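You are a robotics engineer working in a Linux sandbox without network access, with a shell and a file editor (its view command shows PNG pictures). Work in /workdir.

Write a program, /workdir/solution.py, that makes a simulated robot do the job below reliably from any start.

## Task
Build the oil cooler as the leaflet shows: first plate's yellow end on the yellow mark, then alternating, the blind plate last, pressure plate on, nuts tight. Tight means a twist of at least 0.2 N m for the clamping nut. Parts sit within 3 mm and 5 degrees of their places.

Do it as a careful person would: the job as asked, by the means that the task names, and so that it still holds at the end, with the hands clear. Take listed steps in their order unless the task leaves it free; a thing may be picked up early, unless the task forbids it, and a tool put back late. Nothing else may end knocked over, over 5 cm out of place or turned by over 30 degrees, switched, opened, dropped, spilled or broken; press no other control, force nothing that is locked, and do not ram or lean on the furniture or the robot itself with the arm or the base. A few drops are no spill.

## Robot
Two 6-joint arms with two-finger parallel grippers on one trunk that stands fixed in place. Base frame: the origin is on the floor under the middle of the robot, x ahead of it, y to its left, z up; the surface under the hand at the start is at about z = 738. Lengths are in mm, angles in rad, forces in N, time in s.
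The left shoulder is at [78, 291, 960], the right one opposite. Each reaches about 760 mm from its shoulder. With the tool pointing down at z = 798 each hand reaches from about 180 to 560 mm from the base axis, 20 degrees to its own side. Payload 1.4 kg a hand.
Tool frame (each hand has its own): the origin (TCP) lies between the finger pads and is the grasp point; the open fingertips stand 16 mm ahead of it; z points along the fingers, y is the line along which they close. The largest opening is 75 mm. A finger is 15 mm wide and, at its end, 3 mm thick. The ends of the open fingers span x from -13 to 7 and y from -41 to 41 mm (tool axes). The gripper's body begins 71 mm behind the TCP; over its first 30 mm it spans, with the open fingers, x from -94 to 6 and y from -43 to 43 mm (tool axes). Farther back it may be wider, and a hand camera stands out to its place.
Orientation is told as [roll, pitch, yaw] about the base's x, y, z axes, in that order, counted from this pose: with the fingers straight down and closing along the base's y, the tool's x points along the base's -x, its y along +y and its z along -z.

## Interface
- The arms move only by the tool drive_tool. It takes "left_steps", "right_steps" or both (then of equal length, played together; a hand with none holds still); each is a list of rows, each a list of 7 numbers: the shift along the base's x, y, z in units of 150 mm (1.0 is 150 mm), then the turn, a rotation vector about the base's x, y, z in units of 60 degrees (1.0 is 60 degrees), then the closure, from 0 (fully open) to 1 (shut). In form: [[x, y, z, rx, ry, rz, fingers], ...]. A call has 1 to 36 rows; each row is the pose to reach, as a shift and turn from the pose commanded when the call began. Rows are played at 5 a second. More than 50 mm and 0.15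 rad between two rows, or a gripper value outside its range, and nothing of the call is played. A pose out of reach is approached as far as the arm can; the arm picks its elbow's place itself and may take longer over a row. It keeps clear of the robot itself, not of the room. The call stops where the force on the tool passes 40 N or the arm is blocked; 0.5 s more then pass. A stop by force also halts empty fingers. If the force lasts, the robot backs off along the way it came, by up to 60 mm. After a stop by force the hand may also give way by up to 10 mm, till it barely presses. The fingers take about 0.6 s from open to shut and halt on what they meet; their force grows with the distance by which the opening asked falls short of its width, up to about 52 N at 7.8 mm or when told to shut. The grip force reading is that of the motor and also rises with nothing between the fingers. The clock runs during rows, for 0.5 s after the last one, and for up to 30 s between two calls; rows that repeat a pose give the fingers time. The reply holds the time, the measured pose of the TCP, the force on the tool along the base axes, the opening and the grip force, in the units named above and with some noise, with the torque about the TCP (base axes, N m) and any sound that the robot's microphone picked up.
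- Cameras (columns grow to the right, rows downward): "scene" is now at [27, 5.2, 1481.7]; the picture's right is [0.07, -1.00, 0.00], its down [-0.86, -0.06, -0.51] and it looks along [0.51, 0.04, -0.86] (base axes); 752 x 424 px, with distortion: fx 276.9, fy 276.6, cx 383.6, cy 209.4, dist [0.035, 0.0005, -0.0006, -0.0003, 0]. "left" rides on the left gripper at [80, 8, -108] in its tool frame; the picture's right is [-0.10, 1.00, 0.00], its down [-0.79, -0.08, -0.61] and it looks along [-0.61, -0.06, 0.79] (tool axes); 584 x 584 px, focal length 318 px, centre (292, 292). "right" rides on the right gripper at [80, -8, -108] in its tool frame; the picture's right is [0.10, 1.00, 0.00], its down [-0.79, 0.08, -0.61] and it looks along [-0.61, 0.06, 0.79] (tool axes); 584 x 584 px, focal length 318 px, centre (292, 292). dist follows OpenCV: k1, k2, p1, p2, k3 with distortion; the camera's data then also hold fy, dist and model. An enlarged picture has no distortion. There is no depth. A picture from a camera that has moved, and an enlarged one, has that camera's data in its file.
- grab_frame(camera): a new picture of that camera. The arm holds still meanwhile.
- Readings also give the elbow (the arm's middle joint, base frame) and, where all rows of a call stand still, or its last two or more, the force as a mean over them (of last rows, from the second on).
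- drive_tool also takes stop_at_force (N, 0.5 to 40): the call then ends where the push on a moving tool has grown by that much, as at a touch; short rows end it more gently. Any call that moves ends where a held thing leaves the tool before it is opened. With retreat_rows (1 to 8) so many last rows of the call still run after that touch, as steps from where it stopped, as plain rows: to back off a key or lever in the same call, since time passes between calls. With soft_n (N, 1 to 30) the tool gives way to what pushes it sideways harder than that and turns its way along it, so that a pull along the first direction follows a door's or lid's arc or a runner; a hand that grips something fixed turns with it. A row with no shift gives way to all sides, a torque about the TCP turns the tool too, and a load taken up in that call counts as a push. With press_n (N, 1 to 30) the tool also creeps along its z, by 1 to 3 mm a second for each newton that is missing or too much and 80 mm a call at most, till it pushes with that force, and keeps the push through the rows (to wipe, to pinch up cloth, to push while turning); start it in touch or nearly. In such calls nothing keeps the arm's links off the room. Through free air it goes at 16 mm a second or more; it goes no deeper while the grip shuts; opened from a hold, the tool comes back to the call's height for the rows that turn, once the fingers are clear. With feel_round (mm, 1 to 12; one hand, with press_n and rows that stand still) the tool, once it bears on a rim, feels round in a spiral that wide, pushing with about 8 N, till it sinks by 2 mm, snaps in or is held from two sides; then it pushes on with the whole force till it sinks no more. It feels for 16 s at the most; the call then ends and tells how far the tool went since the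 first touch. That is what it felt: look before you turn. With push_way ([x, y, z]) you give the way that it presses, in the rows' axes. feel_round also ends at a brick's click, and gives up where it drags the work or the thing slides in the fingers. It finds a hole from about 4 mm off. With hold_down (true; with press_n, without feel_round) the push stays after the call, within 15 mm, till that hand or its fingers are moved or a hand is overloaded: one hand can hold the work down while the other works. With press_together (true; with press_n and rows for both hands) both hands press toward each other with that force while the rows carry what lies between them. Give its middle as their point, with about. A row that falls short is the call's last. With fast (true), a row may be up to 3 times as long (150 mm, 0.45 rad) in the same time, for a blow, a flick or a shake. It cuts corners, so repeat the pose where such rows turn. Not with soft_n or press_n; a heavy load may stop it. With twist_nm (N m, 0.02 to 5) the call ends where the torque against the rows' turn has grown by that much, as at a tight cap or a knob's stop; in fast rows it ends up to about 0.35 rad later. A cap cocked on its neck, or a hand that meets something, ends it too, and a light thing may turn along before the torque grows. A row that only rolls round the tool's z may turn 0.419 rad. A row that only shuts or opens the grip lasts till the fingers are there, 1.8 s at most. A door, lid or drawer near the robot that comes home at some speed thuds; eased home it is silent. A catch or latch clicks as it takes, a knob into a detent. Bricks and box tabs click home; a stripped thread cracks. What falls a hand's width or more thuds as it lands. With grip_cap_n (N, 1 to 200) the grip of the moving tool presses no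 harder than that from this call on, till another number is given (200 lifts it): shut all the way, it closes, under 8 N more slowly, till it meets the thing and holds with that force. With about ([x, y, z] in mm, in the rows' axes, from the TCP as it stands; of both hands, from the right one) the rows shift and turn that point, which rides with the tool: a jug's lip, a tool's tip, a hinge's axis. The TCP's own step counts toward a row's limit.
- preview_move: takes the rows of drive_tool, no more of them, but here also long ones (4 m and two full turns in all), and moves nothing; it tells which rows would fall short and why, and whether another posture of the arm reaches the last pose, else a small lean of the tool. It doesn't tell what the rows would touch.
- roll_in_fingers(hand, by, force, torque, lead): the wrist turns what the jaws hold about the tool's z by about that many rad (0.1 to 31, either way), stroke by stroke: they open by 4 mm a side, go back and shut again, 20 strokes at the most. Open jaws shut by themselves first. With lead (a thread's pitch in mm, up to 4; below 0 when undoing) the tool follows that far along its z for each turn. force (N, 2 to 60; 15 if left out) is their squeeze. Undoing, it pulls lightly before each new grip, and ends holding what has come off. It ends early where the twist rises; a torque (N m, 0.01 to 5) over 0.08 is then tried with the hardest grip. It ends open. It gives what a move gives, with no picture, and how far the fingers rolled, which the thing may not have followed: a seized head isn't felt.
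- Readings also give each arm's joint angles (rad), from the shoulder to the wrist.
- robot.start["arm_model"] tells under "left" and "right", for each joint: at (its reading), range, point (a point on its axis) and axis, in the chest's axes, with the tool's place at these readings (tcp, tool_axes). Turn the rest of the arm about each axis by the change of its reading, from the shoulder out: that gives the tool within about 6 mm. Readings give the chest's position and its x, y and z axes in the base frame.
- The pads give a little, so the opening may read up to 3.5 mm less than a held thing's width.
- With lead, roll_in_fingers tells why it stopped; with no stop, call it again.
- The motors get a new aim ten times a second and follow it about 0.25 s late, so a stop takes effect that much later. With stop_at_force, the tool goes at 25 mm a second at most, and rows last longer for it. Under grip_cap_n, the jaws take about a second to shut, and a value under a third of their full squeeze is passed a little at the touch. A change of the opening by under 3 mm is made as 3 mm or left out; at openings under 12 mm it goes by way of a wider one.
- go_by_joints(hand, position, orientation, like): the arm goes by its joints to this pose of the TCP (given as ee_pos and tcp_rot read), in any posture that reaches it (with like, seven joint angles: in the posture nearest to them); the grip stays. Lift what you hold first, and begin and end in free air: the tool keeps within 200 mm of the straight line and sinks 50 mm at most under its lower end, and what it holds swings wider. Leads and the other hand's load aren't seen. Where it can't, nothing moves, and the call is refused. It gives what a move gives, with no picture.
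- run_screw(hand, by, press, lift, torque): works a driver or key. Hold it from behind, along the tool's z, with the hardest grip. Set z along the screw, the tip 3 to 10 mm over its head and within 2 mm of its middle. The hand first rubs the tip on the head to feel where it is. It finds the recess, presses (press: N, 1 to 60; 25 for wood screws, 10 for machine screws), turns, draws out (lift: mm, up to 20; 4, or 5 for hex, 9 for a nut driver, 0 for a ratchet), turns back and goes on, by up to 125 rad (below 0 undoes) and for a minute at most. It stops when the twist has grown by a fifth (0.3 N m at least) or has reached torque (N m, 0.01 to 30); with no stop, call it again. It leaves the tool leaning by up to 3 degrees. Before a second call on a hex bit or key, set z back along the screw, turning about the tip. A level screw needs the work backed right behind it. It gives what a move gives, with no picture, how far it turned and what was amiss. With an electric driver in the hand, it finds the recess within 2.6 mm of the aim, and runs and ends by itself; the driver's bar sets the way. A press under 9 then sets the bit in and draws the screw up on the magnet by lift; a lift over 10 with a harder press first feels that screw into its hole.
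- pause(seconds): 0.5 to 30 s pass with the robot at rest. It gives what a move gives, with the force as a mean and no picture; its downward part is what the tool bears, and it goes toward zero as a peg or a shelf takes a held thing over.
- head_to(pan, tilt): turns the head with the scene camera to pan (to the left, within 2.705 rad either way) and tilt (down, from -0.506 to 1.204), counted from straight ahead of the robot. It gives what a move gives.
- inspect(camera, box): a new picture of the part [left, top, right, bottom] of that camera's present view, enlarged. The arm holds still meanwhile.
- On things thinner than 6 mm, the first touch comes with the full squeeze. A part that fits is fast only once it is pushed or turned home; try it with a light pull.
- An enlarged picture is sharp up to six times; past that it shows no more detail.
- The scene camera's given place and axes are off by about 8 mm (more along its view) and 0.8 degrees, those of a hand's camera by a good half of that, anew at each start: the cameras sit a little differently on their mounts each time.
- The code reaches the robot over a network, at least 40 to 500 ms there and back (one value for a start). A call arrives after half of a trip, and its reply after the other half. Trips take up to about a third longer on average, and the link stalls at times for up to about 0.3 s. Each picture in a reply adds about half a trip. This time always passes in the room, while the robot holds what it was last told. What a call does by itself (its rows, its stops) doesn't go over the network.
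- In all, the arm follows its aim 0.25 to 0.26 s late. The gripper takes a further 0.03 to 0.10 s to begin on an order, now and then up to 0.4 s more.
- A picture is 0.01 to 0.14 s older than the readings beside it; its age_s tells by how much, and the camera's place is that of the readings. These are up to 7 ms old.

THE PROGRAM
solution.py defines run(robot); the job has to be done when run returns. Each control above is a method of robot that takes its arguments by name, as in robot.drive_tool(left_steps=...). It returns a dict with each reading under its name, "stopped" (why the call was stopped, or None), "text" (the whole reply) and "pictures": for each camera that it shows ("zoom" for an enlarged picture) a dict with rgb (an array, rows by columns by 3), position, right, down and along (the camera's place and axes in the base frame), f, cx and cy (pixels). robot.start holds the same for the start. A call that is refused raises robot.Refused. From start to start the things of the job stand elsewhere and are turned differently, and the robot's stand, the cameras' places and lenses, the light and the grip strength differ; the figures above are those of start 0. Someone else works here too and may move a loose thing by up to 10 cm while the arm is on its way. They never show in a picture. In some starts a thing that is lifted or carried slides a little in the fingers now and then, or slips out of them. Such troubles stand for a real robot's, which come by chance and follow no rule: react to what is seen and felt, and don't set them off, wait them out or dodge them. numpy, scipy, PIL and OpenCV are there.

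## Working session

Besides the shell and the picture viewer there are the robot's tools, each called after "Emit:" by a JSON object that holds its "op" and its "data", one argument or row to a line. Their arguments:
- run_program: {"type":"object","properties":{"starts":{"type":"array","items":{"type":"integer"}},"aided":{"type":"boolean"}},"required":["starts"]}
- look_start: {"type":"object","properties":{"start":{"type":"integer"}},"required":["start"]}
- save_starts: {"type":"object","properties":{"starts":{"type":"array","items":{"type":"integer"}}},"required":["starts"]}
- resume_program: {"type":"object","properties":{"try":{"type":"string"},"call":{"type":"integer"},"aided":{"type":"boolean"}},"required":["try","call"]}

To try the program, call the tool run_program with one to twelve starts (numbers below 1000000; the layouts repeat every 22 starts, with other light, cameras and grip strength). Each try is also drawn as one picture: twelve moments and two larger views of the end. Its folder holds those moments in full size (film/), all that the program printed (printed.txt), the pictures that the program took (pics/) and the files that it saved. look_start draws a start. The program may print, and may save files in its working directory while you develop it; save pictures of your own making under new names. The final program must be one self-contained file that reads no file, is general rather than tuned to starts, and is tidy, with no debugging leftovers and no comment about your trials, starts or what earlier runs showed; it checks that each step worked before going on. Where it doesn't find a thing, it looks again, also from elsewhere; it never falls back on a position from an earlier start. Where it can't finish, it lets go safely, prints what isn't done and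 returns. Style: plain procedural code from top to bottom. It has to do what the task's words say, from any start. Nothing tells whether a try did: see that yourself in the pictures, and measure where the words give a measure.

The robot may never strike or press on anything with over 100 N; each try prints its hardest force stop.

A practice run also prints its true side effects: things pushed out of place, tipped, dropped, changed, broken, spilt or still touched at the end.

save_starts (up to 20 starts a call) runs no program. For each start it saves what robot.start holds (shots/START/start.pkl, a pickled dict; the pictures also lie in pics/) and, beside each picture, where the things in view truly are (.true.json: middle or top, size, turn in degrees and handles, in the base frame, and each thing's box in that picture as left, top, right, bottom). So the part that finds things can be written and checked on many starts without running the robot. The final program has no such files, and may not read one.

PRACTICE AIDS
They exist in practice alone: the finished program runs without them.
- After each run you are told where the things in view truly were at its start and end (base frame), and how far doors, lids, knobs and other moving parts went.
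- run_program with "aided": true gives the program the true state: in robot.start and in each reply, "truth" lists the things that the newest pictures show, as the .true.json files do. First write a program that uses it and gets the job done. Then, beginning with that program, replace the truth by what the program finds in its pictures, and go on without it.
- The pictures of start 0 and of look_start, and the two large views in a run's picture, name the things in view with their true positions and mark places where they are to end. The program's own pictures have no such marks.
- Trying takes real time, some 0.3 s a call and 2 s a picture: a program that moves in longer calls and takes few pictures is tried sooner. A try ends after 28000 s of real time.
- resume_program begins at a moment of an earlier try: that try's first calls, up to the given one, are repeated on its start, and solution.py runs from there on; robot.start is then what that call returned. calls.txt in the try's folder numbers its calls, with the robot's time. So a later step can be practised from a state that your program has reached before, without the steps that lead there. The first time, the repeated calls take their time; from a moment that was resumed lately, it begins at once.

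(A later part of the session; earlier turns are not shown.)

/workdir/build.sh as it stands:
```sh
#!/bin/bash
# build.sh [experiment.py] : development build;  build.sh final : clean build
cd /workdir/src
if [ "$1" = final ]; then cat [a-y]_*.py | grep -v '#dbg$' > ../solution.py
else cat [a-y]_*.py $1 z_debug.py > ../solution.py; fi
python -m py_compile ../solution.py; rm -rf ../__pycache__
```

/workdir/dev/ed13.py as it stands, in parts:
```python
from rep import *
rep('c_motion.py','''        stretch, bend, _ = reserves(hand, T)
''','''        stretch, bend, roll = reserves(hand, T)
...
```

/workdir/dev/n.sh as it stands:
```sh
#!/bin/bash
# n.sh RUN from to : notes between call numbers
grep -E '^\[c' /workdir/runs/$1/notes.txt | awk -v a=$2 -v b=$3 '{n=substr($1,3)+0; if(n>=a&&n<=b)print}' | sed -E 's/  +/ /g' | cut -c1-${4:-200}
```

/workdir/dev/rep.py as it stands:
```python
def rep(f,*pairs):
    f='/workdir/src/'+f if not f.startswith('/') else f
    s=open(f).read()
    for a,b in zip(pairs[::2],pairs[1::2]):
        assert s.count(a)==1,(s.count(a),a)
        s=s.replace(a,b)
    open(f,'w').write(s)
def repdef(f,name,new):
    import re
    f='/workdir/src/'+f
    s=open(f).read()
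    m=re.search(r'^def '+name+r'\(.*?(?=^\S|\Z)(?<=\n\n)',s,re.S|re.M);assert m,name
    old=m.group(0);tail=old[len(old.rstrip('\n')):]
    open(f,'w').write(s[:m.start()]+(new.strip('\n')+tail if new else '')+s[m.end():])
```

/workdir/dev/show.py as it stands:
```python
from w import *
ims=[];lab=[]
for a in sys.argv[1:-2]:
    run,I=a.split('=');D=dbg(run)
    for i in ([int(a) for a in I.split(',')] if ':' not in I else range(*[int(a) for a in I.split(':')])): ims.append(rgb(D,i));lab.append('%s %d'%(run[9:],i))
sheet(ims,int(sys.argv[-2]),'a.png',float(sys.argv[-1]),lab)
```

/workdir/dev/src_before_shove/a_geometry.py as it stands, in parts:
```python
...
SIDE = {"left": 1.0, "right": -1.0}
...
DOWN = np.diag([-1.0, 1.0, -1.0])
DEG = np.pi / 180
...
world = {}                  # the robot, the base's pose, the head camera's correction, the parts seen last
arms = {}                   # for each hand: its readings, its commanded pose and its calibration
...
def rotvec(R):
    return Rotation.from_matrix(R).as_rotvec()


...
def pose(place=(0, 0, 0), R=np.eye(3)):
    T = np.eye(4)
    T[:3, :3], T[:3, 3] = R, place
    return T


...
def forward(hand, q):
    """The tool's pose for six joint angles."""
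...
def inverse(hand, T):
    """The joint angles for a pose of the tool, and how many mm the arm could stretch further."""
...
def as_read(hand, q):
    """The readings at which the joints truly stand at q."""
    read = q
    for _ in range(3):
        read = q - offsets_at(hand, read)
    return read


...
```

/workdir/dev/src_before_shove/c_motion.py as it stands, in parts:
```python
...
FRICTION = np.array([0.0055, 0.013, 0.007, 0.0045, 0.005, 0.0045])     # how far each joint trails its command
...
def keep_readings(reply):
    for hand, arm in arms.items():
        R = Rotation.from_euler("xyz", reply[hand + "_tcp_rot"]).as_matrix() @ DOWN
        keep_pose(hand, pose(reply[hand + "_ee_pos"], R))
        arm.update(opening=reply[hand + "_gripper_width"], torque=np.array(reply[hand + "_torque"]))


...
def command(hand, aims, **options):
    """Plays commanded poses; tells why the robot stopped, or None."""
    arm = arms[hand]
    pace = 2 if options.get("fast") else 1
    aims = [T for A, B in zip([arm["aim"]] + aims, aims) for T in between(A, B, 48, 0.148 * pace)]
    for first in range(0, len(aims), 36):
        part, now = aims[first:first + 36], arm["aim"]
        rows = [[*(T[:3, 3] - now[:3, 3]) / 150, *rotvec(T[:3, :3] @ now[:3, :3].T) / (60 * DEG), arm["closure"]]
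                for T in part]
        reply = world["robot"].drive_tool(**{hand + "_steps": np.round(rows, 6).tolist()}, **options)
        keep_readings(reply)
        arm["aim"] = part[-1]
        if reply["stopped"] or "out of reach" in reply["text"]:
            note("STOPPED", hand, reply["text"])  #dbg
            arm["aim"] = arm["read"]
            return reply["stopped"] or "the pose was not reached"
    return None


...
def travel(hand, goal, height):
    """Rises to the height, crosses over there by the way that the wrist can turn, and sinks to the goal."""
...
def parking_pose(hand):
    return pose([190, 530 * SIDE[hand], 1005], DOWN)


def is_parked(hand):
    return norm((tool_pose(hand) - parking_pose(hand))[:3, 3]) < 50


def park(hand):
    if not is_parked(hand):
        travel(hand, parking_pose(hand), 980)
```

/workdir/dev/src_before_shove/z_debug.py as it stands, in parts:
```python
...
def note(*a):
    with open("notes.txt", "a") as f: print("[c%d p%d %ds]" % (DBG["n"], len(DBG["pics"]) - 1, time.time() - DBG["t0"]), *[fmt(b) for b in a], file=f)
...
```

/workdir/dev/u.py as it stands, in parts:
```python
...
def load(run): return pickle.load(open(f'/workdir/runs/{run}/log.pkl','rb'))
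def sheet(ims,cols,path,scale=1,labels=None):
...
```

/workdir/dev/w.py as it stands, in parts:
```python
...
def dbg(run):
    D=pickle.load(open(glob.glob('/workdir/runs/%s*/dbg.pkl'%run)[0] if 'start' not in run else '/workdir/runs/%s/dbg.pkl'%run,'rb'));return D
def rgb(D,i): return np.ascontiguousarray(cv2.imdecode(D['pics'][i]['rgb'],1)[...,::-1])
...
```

```bash
cd /workdir/dev && cat > t103.py <<'EOF'
from w import *
D=dbg('045_start12');arms.update(D['arms']);world.update(D['world'])
np.set_printoptions(precision=1)
for t in D['trace']:
    if t['tag']=='follow' and t['hand']=='right' and (795<=t['call']<=824 and t['call']%3==2 or t['call'] in (823,868,1011,1012)):
        q=t['q'];r=as_read('right',q);c=D['calls'][t['call']-1][2]
        R = Rotation.from_euler("xyz", c["right_tcp_rot"]).as_matrix() @ DOWN
        got=inverse('right',pose(c['right_ee_pos'],R))[0]
        print(t['call'],'want',r[1:4]/DEG,'got',got[1:4]/DEG,'bias',t['bias'][1:4]/DEG,'way',t['way'][1:4],'pos-cmd',c['right_ee_pos']-forward('right',r+t['bias']+FRICTION*t['way'])[:3,3],'pos-want',c['right_ee_pos']-forward('right',r)[:3,3],c['right_ft_force'],c['right_torque'])
print(D['calls'][702][2]['text'][-330:])
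EOF
python t103.py;  python show.py 045_start12=261,262,265 3 0.75
```

```text
797 want [ 24.2 138.  -11.2] got [ 24.2 138.3 -12.4] bias [ 0.7 -1.4  1.4] way [ 1. -1.  1.] pos-cmd [-0.8  3.8  4.3] pos-want [ 2.1 -0.4  0.8] [-0.5, 0.5, 1.1] [-0.01, 0.03, 0.0]
800 want [ 26.8 138.2 -14. ] got [ 27.  139.3 -15.6] bias [ 0.7 -1.4  1.4] way [ 1.  1. -1.] pos-cmd [-1.1  3.8  3.5] pos-want [-2.5  0.2 -2.3] [-0.4, -0.8, 1.3] [0.05, 0.02, 0.03]
803 want [ 21.8 138.3  -9.9] got [ 21.4 138.6 -10.4] bias [ 0.7 -1.4  1.4] way [-1. -1.  1.] pos-cmd [-6.8  3.7 -3.3] pos-want [0.9 0.3 2.1] [0.5, -0.5, -2.1] [-0.02, -0.02, 0.02]
809 want [50.1 64.6 27.1] got [50.  65.4 26.6] bias [ 0.9 -1.4  1.4] way [ 1. -1.  1.] pos-cmd [-4.7  5.8  4.8] pos-want [-2.1  0.1 -2.9] [-6.5, -3.7, -1.3] [-0.01, -0.05, -0.02]
812 want [50.1 64.6 27.1] got [50.1 64.8 26.6] bias [ 0.9 -1.4  1.4] way [-1. -1.  1.] pos-cmd [-4.1  5.  -7.5] pos-want [ 1.1 -0.3 -0.6] [0.7, 1.0, -2.5] [0.0, -0.04, -0.07]
818 want [49.2 62.1 30.5] got [49.2 62.6 29.9] bias [ 0.9 -1.4  1.4] way [-1. -1.  1.] pos-cmd [-3.7  4.  -9. ] pos-want [-0.1  0.6 -2.1] [0.8, 0.2, -1.3] [0.03, -0.04, 0.01]
821 want [58.5 65.  19.3] got [57.5 67.8 17.3] bias [ 1.  -1.4  1.3] way [ 1.  1. -1.] pos-cmd [-0.6  4.7  9.4] pos-want [-4.6  0.6 -3.5] [2.8, -0.8, 1.3] [0.03, 0.09, 0.02]
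823 want [67.7 52.2 23.2] got [66.5 55.5 20.9] bias [ 1.1 -1.4  1.4] way [ 1. -1.  1.] pos-cmd [-0.7  3.4  7.7] pos-want [-4.1  2.1 -3. ] [-4.3, 1.1, 0.7] [0.0, -0.03, -0.04]
824 want [67.7 52.2 23.2] got [66.6 55.4 20.9] bias [ 1.2 -1.4  1.4] way [ 1. -1.  1.] pos-cmd [-0.4  6.8  7.4] pos-want [-4.5 -1.2 -4.3] [1.5, -0.6, 0.1] [-0.03, 0.03, -0.04]
868 want [69.9 52.9 20.4] got [68.7 55.8 18.6] bias [ 1.4 -1.4  1.4] way [ 1. -1.  1.] pos-cmd [ 1.3  4.4 13. ] pos-want [-3.9  0.4 -1.6] [-1.4, -0.4, 1.7] [-0.01, 0.09, 0.03]
1012 want [60.  41.9 41. ] got [58.8 46.4 38.4] bias [ 1.4 -1.4  1.4] way [-1. -1.  1.] pos-cmd [ -4.2   4.3 -12.3] pos-want [ -5.1   0.3 -11. ] [1.9, 0.3, -1.9] [0.03, -0.07, 0.01]
r_width: 69.8
right_grasp_force: 0.0
right_joint angles: [-0.894, 0.079, 0.0, 1.635, 1.452, 1.578, -0.815]
right_elbow: [84.8, -331.9, 1223.1]
left joints allow a turn about the tool's z of: [1.047, 0.0]
chest position: [0.1, 0.0, 959.9]
chest axes: [[1.0, 0.0, 0.0], [0.0, 1.0, 0.0], [0.0, 0.0, 1.0]]
head pan, tilt: [0.002, 1.0]
```

View /workdir/dev/a.png

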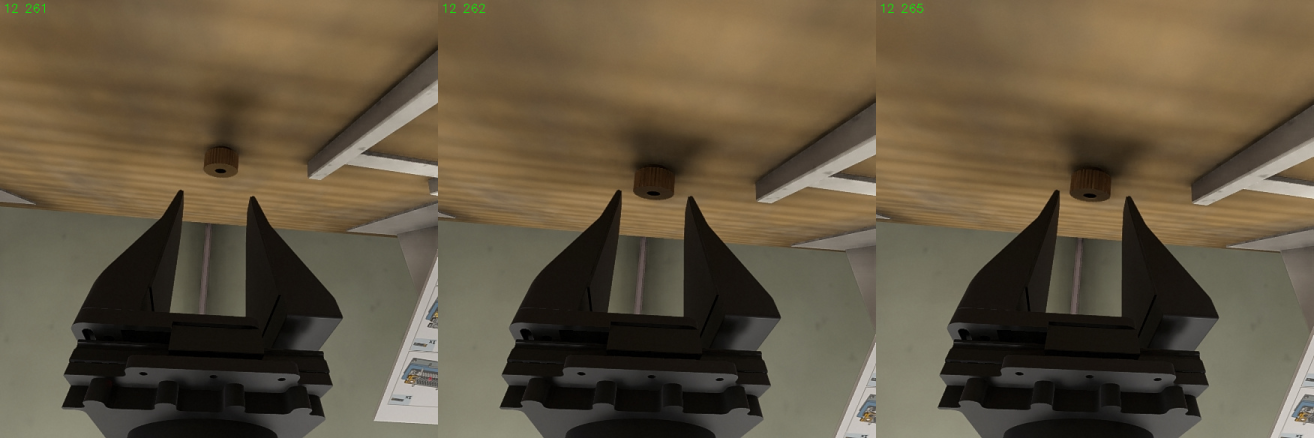

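```bash
cd /workdir/dev && cat > t104.py <<'EOF'
from w import *
np.set_printoptions(precision=1)
for run in sys.argv[1:]:
    D=dbg(run);arms.update(D['arms']);print('==',run)
    stops=[(i+1,[h for h in SIDE if h+'_steps' in k][0],(r['stopped'] or '')[-90:-45],[l for l in r['text'].split('\n') if 'out of reach' in l]) for i,(n,k,r) in enumerate(D['calls']) if n=='drive_tool' and (r['stopped'] or 'out of reach' in r['text'])]
    edges=[50]+[s[0] for s in stops]+[10**6]
    for j,(a,b) in enumerate(zip(edges,edges[1:])):
        out=[]
        for h in SIDE:
            E=[]
            for t in D['trace']:
                if t['tag']=='follow' and t['hand']==h and a<t['call']<b and not t['load']:
                    c=D['calls'][t['call']-1][2]
                    E.append(c[h+'_ee_pos']-forward(h,as_read(h,t['q'])+t['bias'])[:3,3])
            out.append((h,len(E),np.median(E[:60],0) if E else None))
        print('  ',*[x for o in out for x in o]);
        if j<len(stops): print(stops[j])
EOF
python t104.py 045_start12 041_start206 041_start207 041_start210
```

```text
== 045_start12
   left 86 [-0.5 -0.1 -1.2] right 26 [-1.2  0.2 -1.1]
(320, 'left', 'ow 5 (left hand): the held thing left the too', [])
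   left 19 [-1.4  0.6 -1.8] right 13 [-1.6  0.4 -1.2]
(407, 'left', 'ow 6 (left hand): the held thing left the too', [])
   left 63 [-0.1  0.1 -0.1] right 0 None
(525, 'left', 'ow 3 (left hand): the held thing left the too', [])
   left 18 [-0.9  0.5 -1. ] right 0 None
(585, 'left', '', ["left hand out of reach, approached as far as the arm can: row 1 (row 1: the arm can't take that pose from this posture; short by 0.0 mm and 0.052 rad)"])
   left 94 [ 6.4 -8.9  9.1] right 0 None
(703, 'left', '', ['left hand out of reach, approached as far as the arm can: row 16 (row 16: joint 4 at its end (1 is at the shoulder); short by 12.0 mm and 0.035 rad)'])
   left 22 [-0.2 -1.  -1.4] right 3 [-2.8  1.9 -0.7]
(761, 'left', 'w 14 (left hand): the held thing left the too', [])
   left 25 [-1.  -0.6  0.1] right 1781 [-2.2  4.   0.8]
== 041_start206
   left 67 [-0.9  0.1 -1.2] right 36 [-0.6  0.1 -1. ]
(322, 'left', 'ow 4 (left hand): the held thing left the too', [])
   left 295 [-0.2  1.  -1.3] right 19 [-0.8  1.6 -1.5]
== 041_start207
   left 121 [-0.6  0.1 -1.1] right 39 [-1.   0.  -0.7]
(432, 'left', 'ow 6 (left hand): the held thing left the too', [])
   left 322 [ 0.2  0.5 -1.7] right 24 [-0.8  3.7 -0.7]
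== 041_start210
   left 273 [-0.6  0.2 -1.2] right 68 [-0.8  0.3 -1.5]
(796, 'right', 'w 7 (right hand): the held thing left the too', [])
   left 183 [-0.8 -1.4 -1.2] right 29 [-0.5  0.2 -3.3]
```

```bash
cd /workdir/dev; cat > t105.py <<'EOF'
from w import *
D=dbg('045_start12')
for i in (584,585,703):
    n,k,r=D['calls'][i-1]
    print(i,n,len(k.get('left_steps',[])),np.array(k.get('left_steps',[[0]]))[[0,-1]],r['stopped'],[l for l in r['text'].split('\n') if not l.startswith(('right','chest','head','time','left_f','left_g','left_to','left_el'))])
print(D['calls'][582][2]['left_joint angles'])
print([(j['range']) for j in pickle.load(open('../shots/12/start.pkl','rb'))['arm_model']['left']['joints']])
EOF
python t105.py; ./n.sh 045_start12 526 586 170 | grep -v ' base \|SEATED\|true nut\|SURVEY' | tail -14;  ./n.sh 045_start12 677 703 170 | grep PLAN
```

```text
584 drive_tool 3 [[-0.01 -0.03 -0.04  0.01 -0.   -0.01  1.  ]
 [-0.01 -0.04 -0.11  0.01 -0.   -0.01  1.  ]] None ['left_ee_pos: [528.6, 72.8, 848.8]', 'left_tcp_rot: [-0.033, -0.658, -1.555]', 'left_joint angles: [0.326, 0.944, 0.0, 1.009, 0.972, 0.944, -1.168]', "left joints allow a turn about the tool's z of: [0.873, -3.316]"]
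585 drive_tool 2 [[0.   0.   0.   0.   0.   0.   0.49]
 [0.   0.   0.   0.   0.   0.   0.49]] None ['left_ee_pos: [528.3, 73.3, 848.4]', 'left_tcp_rot: [-0.035, -0.656, -1.552]', 'left_mean force: [-1.83, 0.51, -0.32]', 'left_joint angles: [0.326, 0.944, 0.0, 1.009, 0.974, 0.944, -1.168]', "left hand out of reach, approached as far as the arm can: row 1 (row 1: the arm can't take that pose from this posture; short by 0.0 mm and 0.052 rad)", "left joints allow a turn about the tool's z of: [0.873, -3.316]"]
703 drive_tool 17 [[ 0.06 -0.03  0.01  0.   -0.02 -0.    0.87]
 [ 2.33 -2.64 -0.61  0.28 -0.16 -1.28  0.87]] None ['left_ee_pos: [539.0, 125.1, 921.9]', 'left_tcp_rot: [0.284, 0.112, -1.349]', 'left_joint angles: [0.501, 1.133, 0.0, 0.37, 1.494, 1.84, -0.883]', 'left hand out of reach, approached as far as the arm can: row 16 (row 16: joint 4 at its end (1 is at the shoulder); short by 12.0 mm and 0.035 rad)', "left joints allow a turn about the tool's z of: [1.047, 0.0]"]
[c558 p187 1096s] low 7.69 [1.07 0.6 0.4 ]
[c562 p188 1102s] CHECKPOINT 10
[c562 p188 1102s] PLAN cover [ 0. 0. 44.] [375.74 53.05 745.09 -0.15 0.09 89.21] left [ 7.14 -0. 19.07 180. 40. -0. ] 
[c568 p191 1110s] lying cover [-0.13 1.87 0.3 0.33 0.2 -0.12] 0.98
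[c570 p192 1112s] lying cover [ 0.52 -0.27 0.12 0.04 0.04 0.07] 0.90
[c573 p192 1115s] down [2.4 0.76 0.34] 195.42
[c574 p192 1117s] shut 13.80 14.00
[c576 p193 1123s] held cover [ 1.06 0.95 0.1 0.02 0.06 -0.18] 0.81 13.80
[c578 p194 1129s] held cover [-0.41 -0.13 -0.24 -0.07 -0.03 0.03] 0.81 13.80
[c581 p194 1134s] hover [0.46 0.94 0.35] 32.98 0.00 0
[c583 p195 1138s] held cover [ 0.32 -0.01 0.04 0.02 0.04 -0.05] 0.78 13.80
[c583 p195 1138s] on pins 0.43 [ 1.59 -0.38 0.6 -0.1 -0.07 0.03]
[c584 p195 1141s] low -3.00 [0.53 3.69 0.19]
[c585 p195 1145s] STOPPED left time_s: 1070.9Traceback (most recent call last):
  File "/workdir/dev/t105.py", line 6, in <module>
    print(D['calls'][582][2]['left_joint angles'])
          ~~~~~~~~~~~~~~~~~~^^^^^^^^^^^^^^^^^^^^^
KeyError: 'left_joint angles'
```

```bash
cd /workdir && grep -h -i "out of reach\|commanded pose" runs/*/notes.txt runs/*/printed.txt 2>/dev/null | grep -v "TROUBLE\|Looking" | sed -E 's/[0-9]+(\.[0-9]+)?/N/g' | cut -c1-330 | sort | uniq -c | sort -rn | head -12; grep -l "out of reach" runs/*/notes.txt runs/*/printed.txt | tr '\n' ' '; grep -l go_by_joints runs/*/calls.txt
```

```text
     41 stopped in row N (left hand): the held thing left the tool; the commanded pose is now the measured one
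     19 stopped in row N (right hand): the held thing left the tool; the commanded pose is now the measured one
     16 left hand out of reach, approached as far as the arm can: row N (row N: the arm can't take that pose from this posture; short by N mm and N rad)
      6 right hand out of reach, approached as far as the arm can: row N (row N: the arm can't take that pose from this posture; short by N mm and N rad)
      4 right hand out of reach, approached as far as the arm can: row N (row N: joint N at its end (N is at the shoulder); short by N mm and N rad)
      3 left hand out of reach, approached as far as the arm can: row N (row N: joint N at its end (N is at the shoulder); short by N mm and N rad)
runs/009_start0/notes.txt runs/009_start5/notes.txt runs/032_start5/notes.txt runs/033_start13/notes.txt runs/034_start40/notes.txt runs/037_start92/notes.txt runs/037_start93/notes.txt runs/037_start94/notes.txt runs/037_start98/notes.txt runs/038_start101/notes.txt runs/038_start104/notes.txt runs/041_start202/notes.txt runs/041_start204/notes.txt runs/041_start208/notes.txt runs/041_start211/notes.txt runs/045_start12/notes.txt 
```

```bash
cd /workdir/dev && python t104.py 041_start202 041_start204 041_start208 041_start211 | sed 's/hand out of reach, approached as far as the arm can//; s/the arm can.t take that pose from this posture//' | cut -c1-150; python - <<'EOF'
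from w import *
D=dbg('041_start204')
for i,(n,k,r) in enumerate(D['calls']):
    if 'out of reach' in r['text']: print(i+1,{a:(np.round(b,2).tolist() if a.endswith('steps') else b) for a,b in k.items()})
EOF
```

```text
== 041_start202
   left 175 [-1.   0.6 -1.2] right 172 [-0.1 -0.1 -0.5]
(817, 'left', '', ["left : row 1 (row 1: ; short by 0.0 mm and 0.07 rad)"])
   left 2 [-0.7 -0.5 -4.4] right 49 [-1.1  0.9 -0. ]
(882, 'right', '', ["right : row 1 (row 1: ; short by 0.0 mm and 0.07 rad)"])
   left 36 [ 0.5 -0.7 -3.6] right 17 [-2.   0.1 -4.6]
(946, 'right', '', ["right : row 1 (row 1: ; short by 0.0 mm and 0.07 rad)"])
   left 0 None right 15 [-3.4 -0.3  2.7]
(964, 'right', 'w 2 (right hand): the held thing left the too', [])
   left 0 None right 7 [-0.7  0.8 -2.8]
(974, 'right', '', ["right : row 1 (row 1: ; short by 0.0 mm and 0.052 rad)"])
   left 14 [-2.1 -1.9 -4.7] right 2 [-0.9  1.1  5.6]
== 041_start204
   left 244 [-0.9  0.2 -1.3] right 233 [-0.3  0.2 -0.8]
(983, 'left', '', ["left : row 1 (row 1: ; short by 0.0 mm and 0.052 rad)"])
   left 27 [-1.1  0.3  3.2] right 20 [-0.6  1.1 -0.3]
(1042, 'left', '', ["left : row 1 (row 1: ; short by 0.0 mm and 0.052 rad)"])
   left 2 [ 1.  -1.  -5.6] right 0 None
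== 041_start208
   left 349 [-0.7  0.3 -1.3] right 62 [-0.3  0.5 -0.9]
(882, 'left', 'ow 2 (left hand): the held thing left the too', [])
   left 69 [-3.2  2.6 -1.9] right 0 None
(970, 'left', '', ["left : row 1 (row 1: ; short by 0.0 mm and 0.052 rad)"])
   left 22 [ 0.7  1.8 -4.8] right 0 None
== 041_start211
   left 269 [-1.   0.3 -1.3] right 55 [-1.3 -0.1 -1.6]
(757, 'left', '', ["left : row 1 (row 1: ; short by 0.0 mm and 0.052 rad)"])
   left 54 [-0.6  0.  -4.6] right 0 None
(823, 'left', '', ["left : row 1 (row 1: ; short by 0.0 mm and 0.052 rad)"])
   left 6 [-1.3  4.7 -3.2] right 0 None
(831, 'left', 'ow 2 (left hand): the held thing left the too', [])
   left 49 [-3.6  1.4 -1.6] right 0 None
(893, 'left', 'ow 2 (left hand): the held thing left the too', [])
   left 7 [ 0.5  0.9 -1.4] right 0 None
(903, 'left', '', ["left : row 1 (row 1: ; short by 0.0 mm and 0.07 rad)"])
   left 2 [-3.1  3.   4.9] right 0 None
983 {'left_steps': [[0.0, 0.0, 0.0, 0.0, 0.0, 0.0, 0.47], [0.0, 0.0, 0.0, 0.0, 0.0, 0.0, 0.47]]}
1042 {'left_steps': [[0.0, 0.0, 0.0, 0.0, 0.0, 0.0, 0.47], [0.0, 0.0, 0.0, 0.0, 0.0, 0.0, 0.47]]}
```

```bash
cd /workdir && cat > dev/e19.py <<'EOF'

def run(robot):
    def show(tag, r): note(tag, r["left_ee_pos"], r["left_tcp_rot"], r["right_ee_pos"], r["stopped"], [l[:260] for l in r["text"].split("\n") if "reach" in l or "command" in l])
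    def go(tag, hand, d, n, **k): show(tag, robot.drive_tool(**{hand + "_steps": [[*(np.array(d) / 150 * (i + 1) / n), 0, 0, 0, 0] for i in range(n)]}, **k))
    show("start", robot.pause(seconds=0.5))
    go("down40", "left", (0, 0, -40), 2)
    go("up200", "left", (0, 0, 200), 5)
    go("zero", "left", (0, 0, 0), 1)
    go("down100", "left", (0, 0, -100), 3)
    go("down100", "left", (0, 0, -100), 3)
    show("joints", robot.go_by_joints(hand="left", position=[190, 530, 1005], orientation=[0, 0, 0]))
    go("zero", "left", (0, 0, 0), 1)
    go("up", "left", (20, 20, 20), 1); go("back", "left", (-20, -20, -20), 1)
    go("down", "left", (-20, -20, -20), 1); go("back", "left", (20, 20, 20), 1)
EOF
./build.sh ../dev/e19.py; head -4 runs/041_start204/calls.txt
```

```text
1 1.9 s drive_tool
2 3.8 s drive_tool
3 5.0 s head_to
4 6.2 s pause
```

Emit:
{"op": "resume_program", "data": {
  "try": "041_start204",
  "call": 2
}}

```text
start 204: the program ran to its end; ended at 16 s after 12 calls; force stops 0; side effects: none; picture: runs/046_start204/film.png
truly, at the start (base frame, mm): channel plate middle [356.0, 295.0, 756.0], turned -87.0 degrees; channel plate middle [444.0, 300.0, 756.0], turned -87.0 degrees; channel plate middle [532.0, 304.0, 756.0], turned -87.0 degrees; channel plate middle [620.0, 309.0, 756.0], turned -87.0 degrees; channel plate middle [388.0, -201.0, 756.0], turned -82.0 degrees; channel plate middle [475.0, -189.0, 756.0], turned -82.0 degrees; channel plate middle [562.0, -178.0, 756.0], turned -82.0 degrees; channel plate middle [649.0, -166.0, 756.0], turned -82.0 degrees; blind plate middle [647.0, 70.0, 756.0], turned -96.0 degrees; pressure plate middle [381.0, 42.0, 757.0], turned -86.0 degrees; clamping nut middle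 [409.0, 437.0, 748.0], turned -80.0 degrees; clamping nut middle [525.0, 436.0, 748.0], turned -77.0 degrees; clamping nut middle [491.0, -353.0, 748.0], turned -70.0 degrees; clamping nut middle [631.0, -357.0, 748.0], turned -163.0 degrees; distance tube middle [489.0, -435.0, 823.0], turned -88.0 degrees; drive shaft middle [491.0, -493.0, 827.0], turned -88.0 degrees
truly, at the end (base frame, mm): channel plate middle [356.0, 295.0, 756.0], turned -87.0 degrees; channel plate middle [444.0, 300.0, 756.0], turned -87.0 degrees; channel plate middle [532.0, 304.0, 756.0], turned -87.0 degrees; channel plate middle [620.0, 309.0, 756.0], turned -87.0 degrees; channel plate middle [388.0, -201.0, 756.0], turned -82.0 degrees; channel plate middle [475.0, -189.0, 756.0], turned -82.0 degrees; channel plate middle [562.0, -178.0, 756.0], turned -82.0 degrees; channel plate middle [649.0, -166.0, 756.0], turned -82.0 degrees; blind plate middle [647.0, 70.0, 756.0], turned -96.0 degrees; pressure plate middle [381.0, 42.0, 757.0], turned -86.0 degrees; clamping nut middle [409.0, 437.0, 748.0], turned -80.0 degrees; clamping nut middle [525.0, 436.0, 748.0], turned -77.0 degrees; clamping nut middle [491.0, -353.0, 748.0], turned -70.0 degrees; clamping nut middle [631.0, -357.0, 748.0], turned -163.0 degrees; retaining cap middle [397.0, -584.0, 748.0], turned -88.0 degrees; distance tube middle [493.0, -551.0, 823.0], turned -88.0 degrees
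```

```bash
cd /workdir && cat $(ls -d runs/* | tail -1)/notes.txt | cut -c1-420
```

```text
[c1 p-1 1s] start (191.10, 532.40, 1006.20) (0.01, -0.01, 0.00) (190.60, -530.20, 1003.50) None ()
[c2 p-1 2s] down40 (192.30, 535.90, 969.40) (0.02, -0.01, 0.00) (190.60, -530.20, 1003.50) None ()
[c3 p-1 3s] up200 (190.70, 533.60, 1035.50) (0.01, -0.01, 0.00) (190.60, -530.20, 1003.50) None (left hand out of reach, approached as far as the arm can: row 2 (row 2: joint 4 at its end (1 is at the shoulder); short by 10.0 mm and 0.0 rad))
[c4 p-1 3s] zero (190.70, 533.60, 1035.60) (0.01, -0.01, 0.00) (190.60, -530.20, 1003.50) None ()
[c5 p-1 4s] down100 (192.60, 537.50, 940.90) (0.02, -0.02, -0.00) (190.60, -530.20, 1003.50) None ()
[c6 p-1 5s] down100 (193.00, 534.30, 838.50) (0.02, -0.01, -0.00) (190.60, -530.20, 1003.50) None ()
[c7 p-1 5s] joints (190.00, 528.90, 1001.80) (-0.00, 0.01, -0.00) (190.60, -530.20, 1003.50) None ()
[c8 p-1 6s] zero (189.90, 528.80, 1001.80) (-0.00, 0.01, -0.00) (190.60, -530.20, 1003.50) None ()
[c9 p-1 7s] up (209.30, 548.80, 1025.30) (0.00, -0.00, -0.00) (190.60, -530.20, 1003.50) None ()
[c10 p-1 7s] back (192.40, 532.40, 1004.60) (0.00, 0.00, -0.00) (190.60, -530.20, 1003.50) None ()
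[c11 p-1 7s] down (172.20, 511.20, 985.70) (0.00, 0.00, 0.00) (190.60, -530.20, 1003.50) None ()
[c12 p-1 8s] back (189.50, 528.90, 1005.30) (0.00, -0.00, -0.00) (190.60, -530.20, 1003.50) None ()
[c12 p-1 8s] END 16.40
```

```bash
cd /workdir/dev && cat > ed16.py <<'EOF'
from rep import *
rep('c_motion.py','''        rows = [[*(T[:3, 3] - now[:3, 3]) / 150, *rotvec(T[:3, :3] @ now[:3, :3].T) / (60 * DEG), arm["closure"]]
                for T in part]
        reply = world["robot"].drive_tool(**{hand + "_steps": np.round(rows, 6).tolist()}, **options)
        keep_readings(reply)
        arm["aim"] = part[-1]
        if reply["stopped"] or "out of reach" in reply["text"]:
            note("STOPPED", hand, reply["text"])  #dbg
            arm["aim"] = arm["read"]
''','''        rows = np.round([[*(T - now)[:3, 3] / 150, *rotvec((T @ inv(now))[:3, :3]) / (60 * DEG), arm["closure"]]
                         for T in part], 6)
        reply = world["robot"].drive_tool(**{hand + "_steps": rows.tolist()}, **options)
        keep_readings(reply)
        arm["aim"] = part[-1]
        if reply["stopped"] or ("out of reach" in reply["text"] and rows[:, :6].any()):
            note("STOPPED", hand, reply["text"])  #dbg
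            for halted in arms.values() if reply["stopped"] else [arm]:
                halted["aim"] = halted["read"]
''','''        arm.update(opening=reply[hand + "_gripper_width"], torque=np.array(reply[hand + "_torque"]))
''','''        arm.update(opening=reply[hand + "_gripper_width"], torque=reply[hand + "_torque"],
                   angles=list(reply[hand + "_joint angles"]))
''','''def park(hand):
    if not is_parked(hand):
        travel(hand, parking_pose(hand), 980)
''','''def park(hand):
    """Takes a hand aside. Rows only shift its commanded pose, so that pose is then given outright, against drift."""
    arm, robot = arms[hand], world["robot"]
    if not is_parked(hand):
        travel(hand, parking_pose(hand), 980)
        place, turn = arm["aim"][:3, 3], Rotation.from_matrix(arm["aim"][:3, :3] @ DOWN).as_euler("xyz")
        with contextlib.suppress(robot.Refused):
            keep_readings(robot.go_by_joints(hand=hand, position=place.tolist(), orientation=turn.tolist(),
                                             like=arm["angles"]))
''')
EOF
python ed16.py
cat > t106.py <<'EOF'
from w import *
ims=[];lab=[]
for s,j in ((14,1),(349,1),(333,2)):
    D=dbg('045_start%d'%s);t=[t for t in D['trace'] if t['tag']=='survey' and not t['true']][0]
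    im=rgb(D,t['first']+j);ims.append(im[:,150:560]);lab.append('%d p%d'%(s,t['first']+j))
sheet(ims,3,'a.png',1,lab)
EOF
python t106.py && echo ok
```

```text
ok
```

View /workdir/dev/a.png

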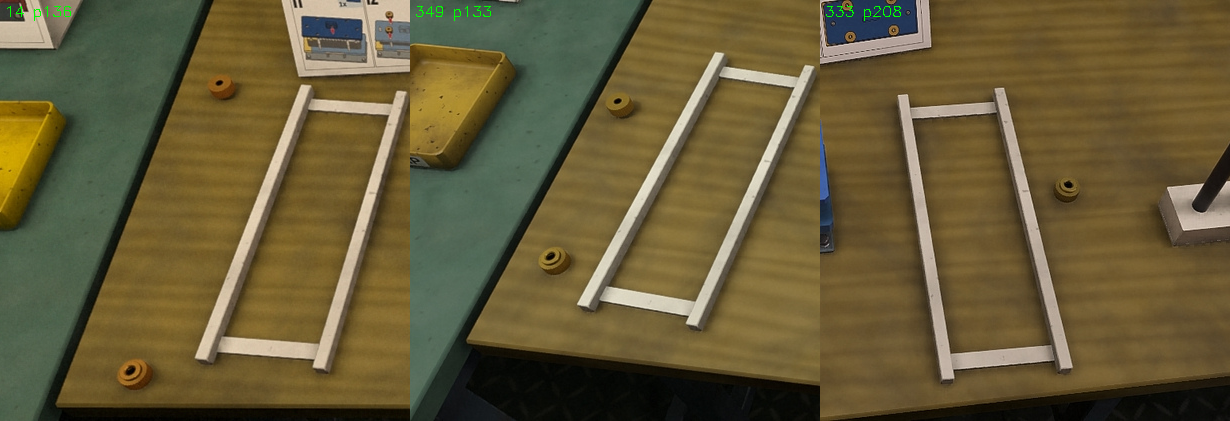

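```bash
cd /workdir && ls && ls src dev | head -150 && wc -l src/*.py && cat build.sh
```

```text
build.sh
dev
pics
runs
shots
solution.py
src
start0
dev:
a.png
all.png
b.png
bases.pkl
c.png
c.py
cal
cl.py
clutter.png
e1.py
e10.py
e11.py
e12.py
e13.py
e14.py
e15.py
e16.py
e17.py
e18.py
e19.py
e2.py
e3.py
e4.py
e5.py
e6.py
e7.py
e8.py
e9.py
ear.sh
ed.py
ed10.py
ed11.py
ed12.py
ed13.py
ed14.py
ed15.py
ed16.py
ed2.py
ed3.py
ed4.py
ed5.py
ed6.py
ed7.py
ed8.py
ed9.py
exp1.py
exp2.py
exp3.py
exp4.py
exp5.py
final_candidate.py
floors.pkl
geo.pkl
geo.py
h.py
k.py
kin.py
layouts.z
m.py
mklay.py
n.sh
names.py
nutset.py
o.txt
o0.txt
o1.txt
rep.py
show.py
slipcases0.pkl
slipcases1.pkl
slipfail0.pkl
slipfail1.pkl
slips.py
src_before_align
src_before_hover
src_before_low
src_before_nuts
src_before_shove
st.py
sum.sh
surveyset.py
t1.pkl
t1.py
t10.py
t100.py
t101.py
t102.py
t103.py
t104.py
t105.py
t106.py
t11.py
t12.py
t13.py
t14.py
t15.py
t16.py
t17.py
t18.py
t19.py
t2.pkl
t2.py
t20.py
t21.py
t22.py
t23.py
t24.py
t25.py
t26.py
t27.py
t28.py
t29.py
t3.py
t30.py
t31.py
t32.py
t33.py
t34.py
t35.py
t36.py
t37.py
t38.py
t39.py
t4.py
t40.py
t41.py
t42.py
t43.py
t44.py
t45.py
t46.py
t47.py
t48.py
t49.py
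t5.pkl
t5.py
t50.py
t51.py
t52.py
t53.py
t54.py
t55.py
t56.py
t57.py
t58.py
t59.py
t6.py
t60.py
  184 src/a_geometry.py
  358 src/b_vision.py
  192 src/c_motion.py
  238 src/d_looking.py
  223 src/e_planning.py
  254 src/f_handling.py
  142 src/g_nuts.py
  125 src/h_job.py
   47 src/z_debug.py
 1763 total
#!/bin/bash
# build.sh [experiment.py] : development build;  build.sh final : clean build
cd /workdir/src
if [ "$1" = final ]; then cat [a-y]_*.py | grep -v '#dbg$' > ../solution.py
else cat [a-y]_*.py $1 z_debug.py > ../solution.py; fi
python -m py_compile ../solution.py; rm -rf ../__pycache__
```

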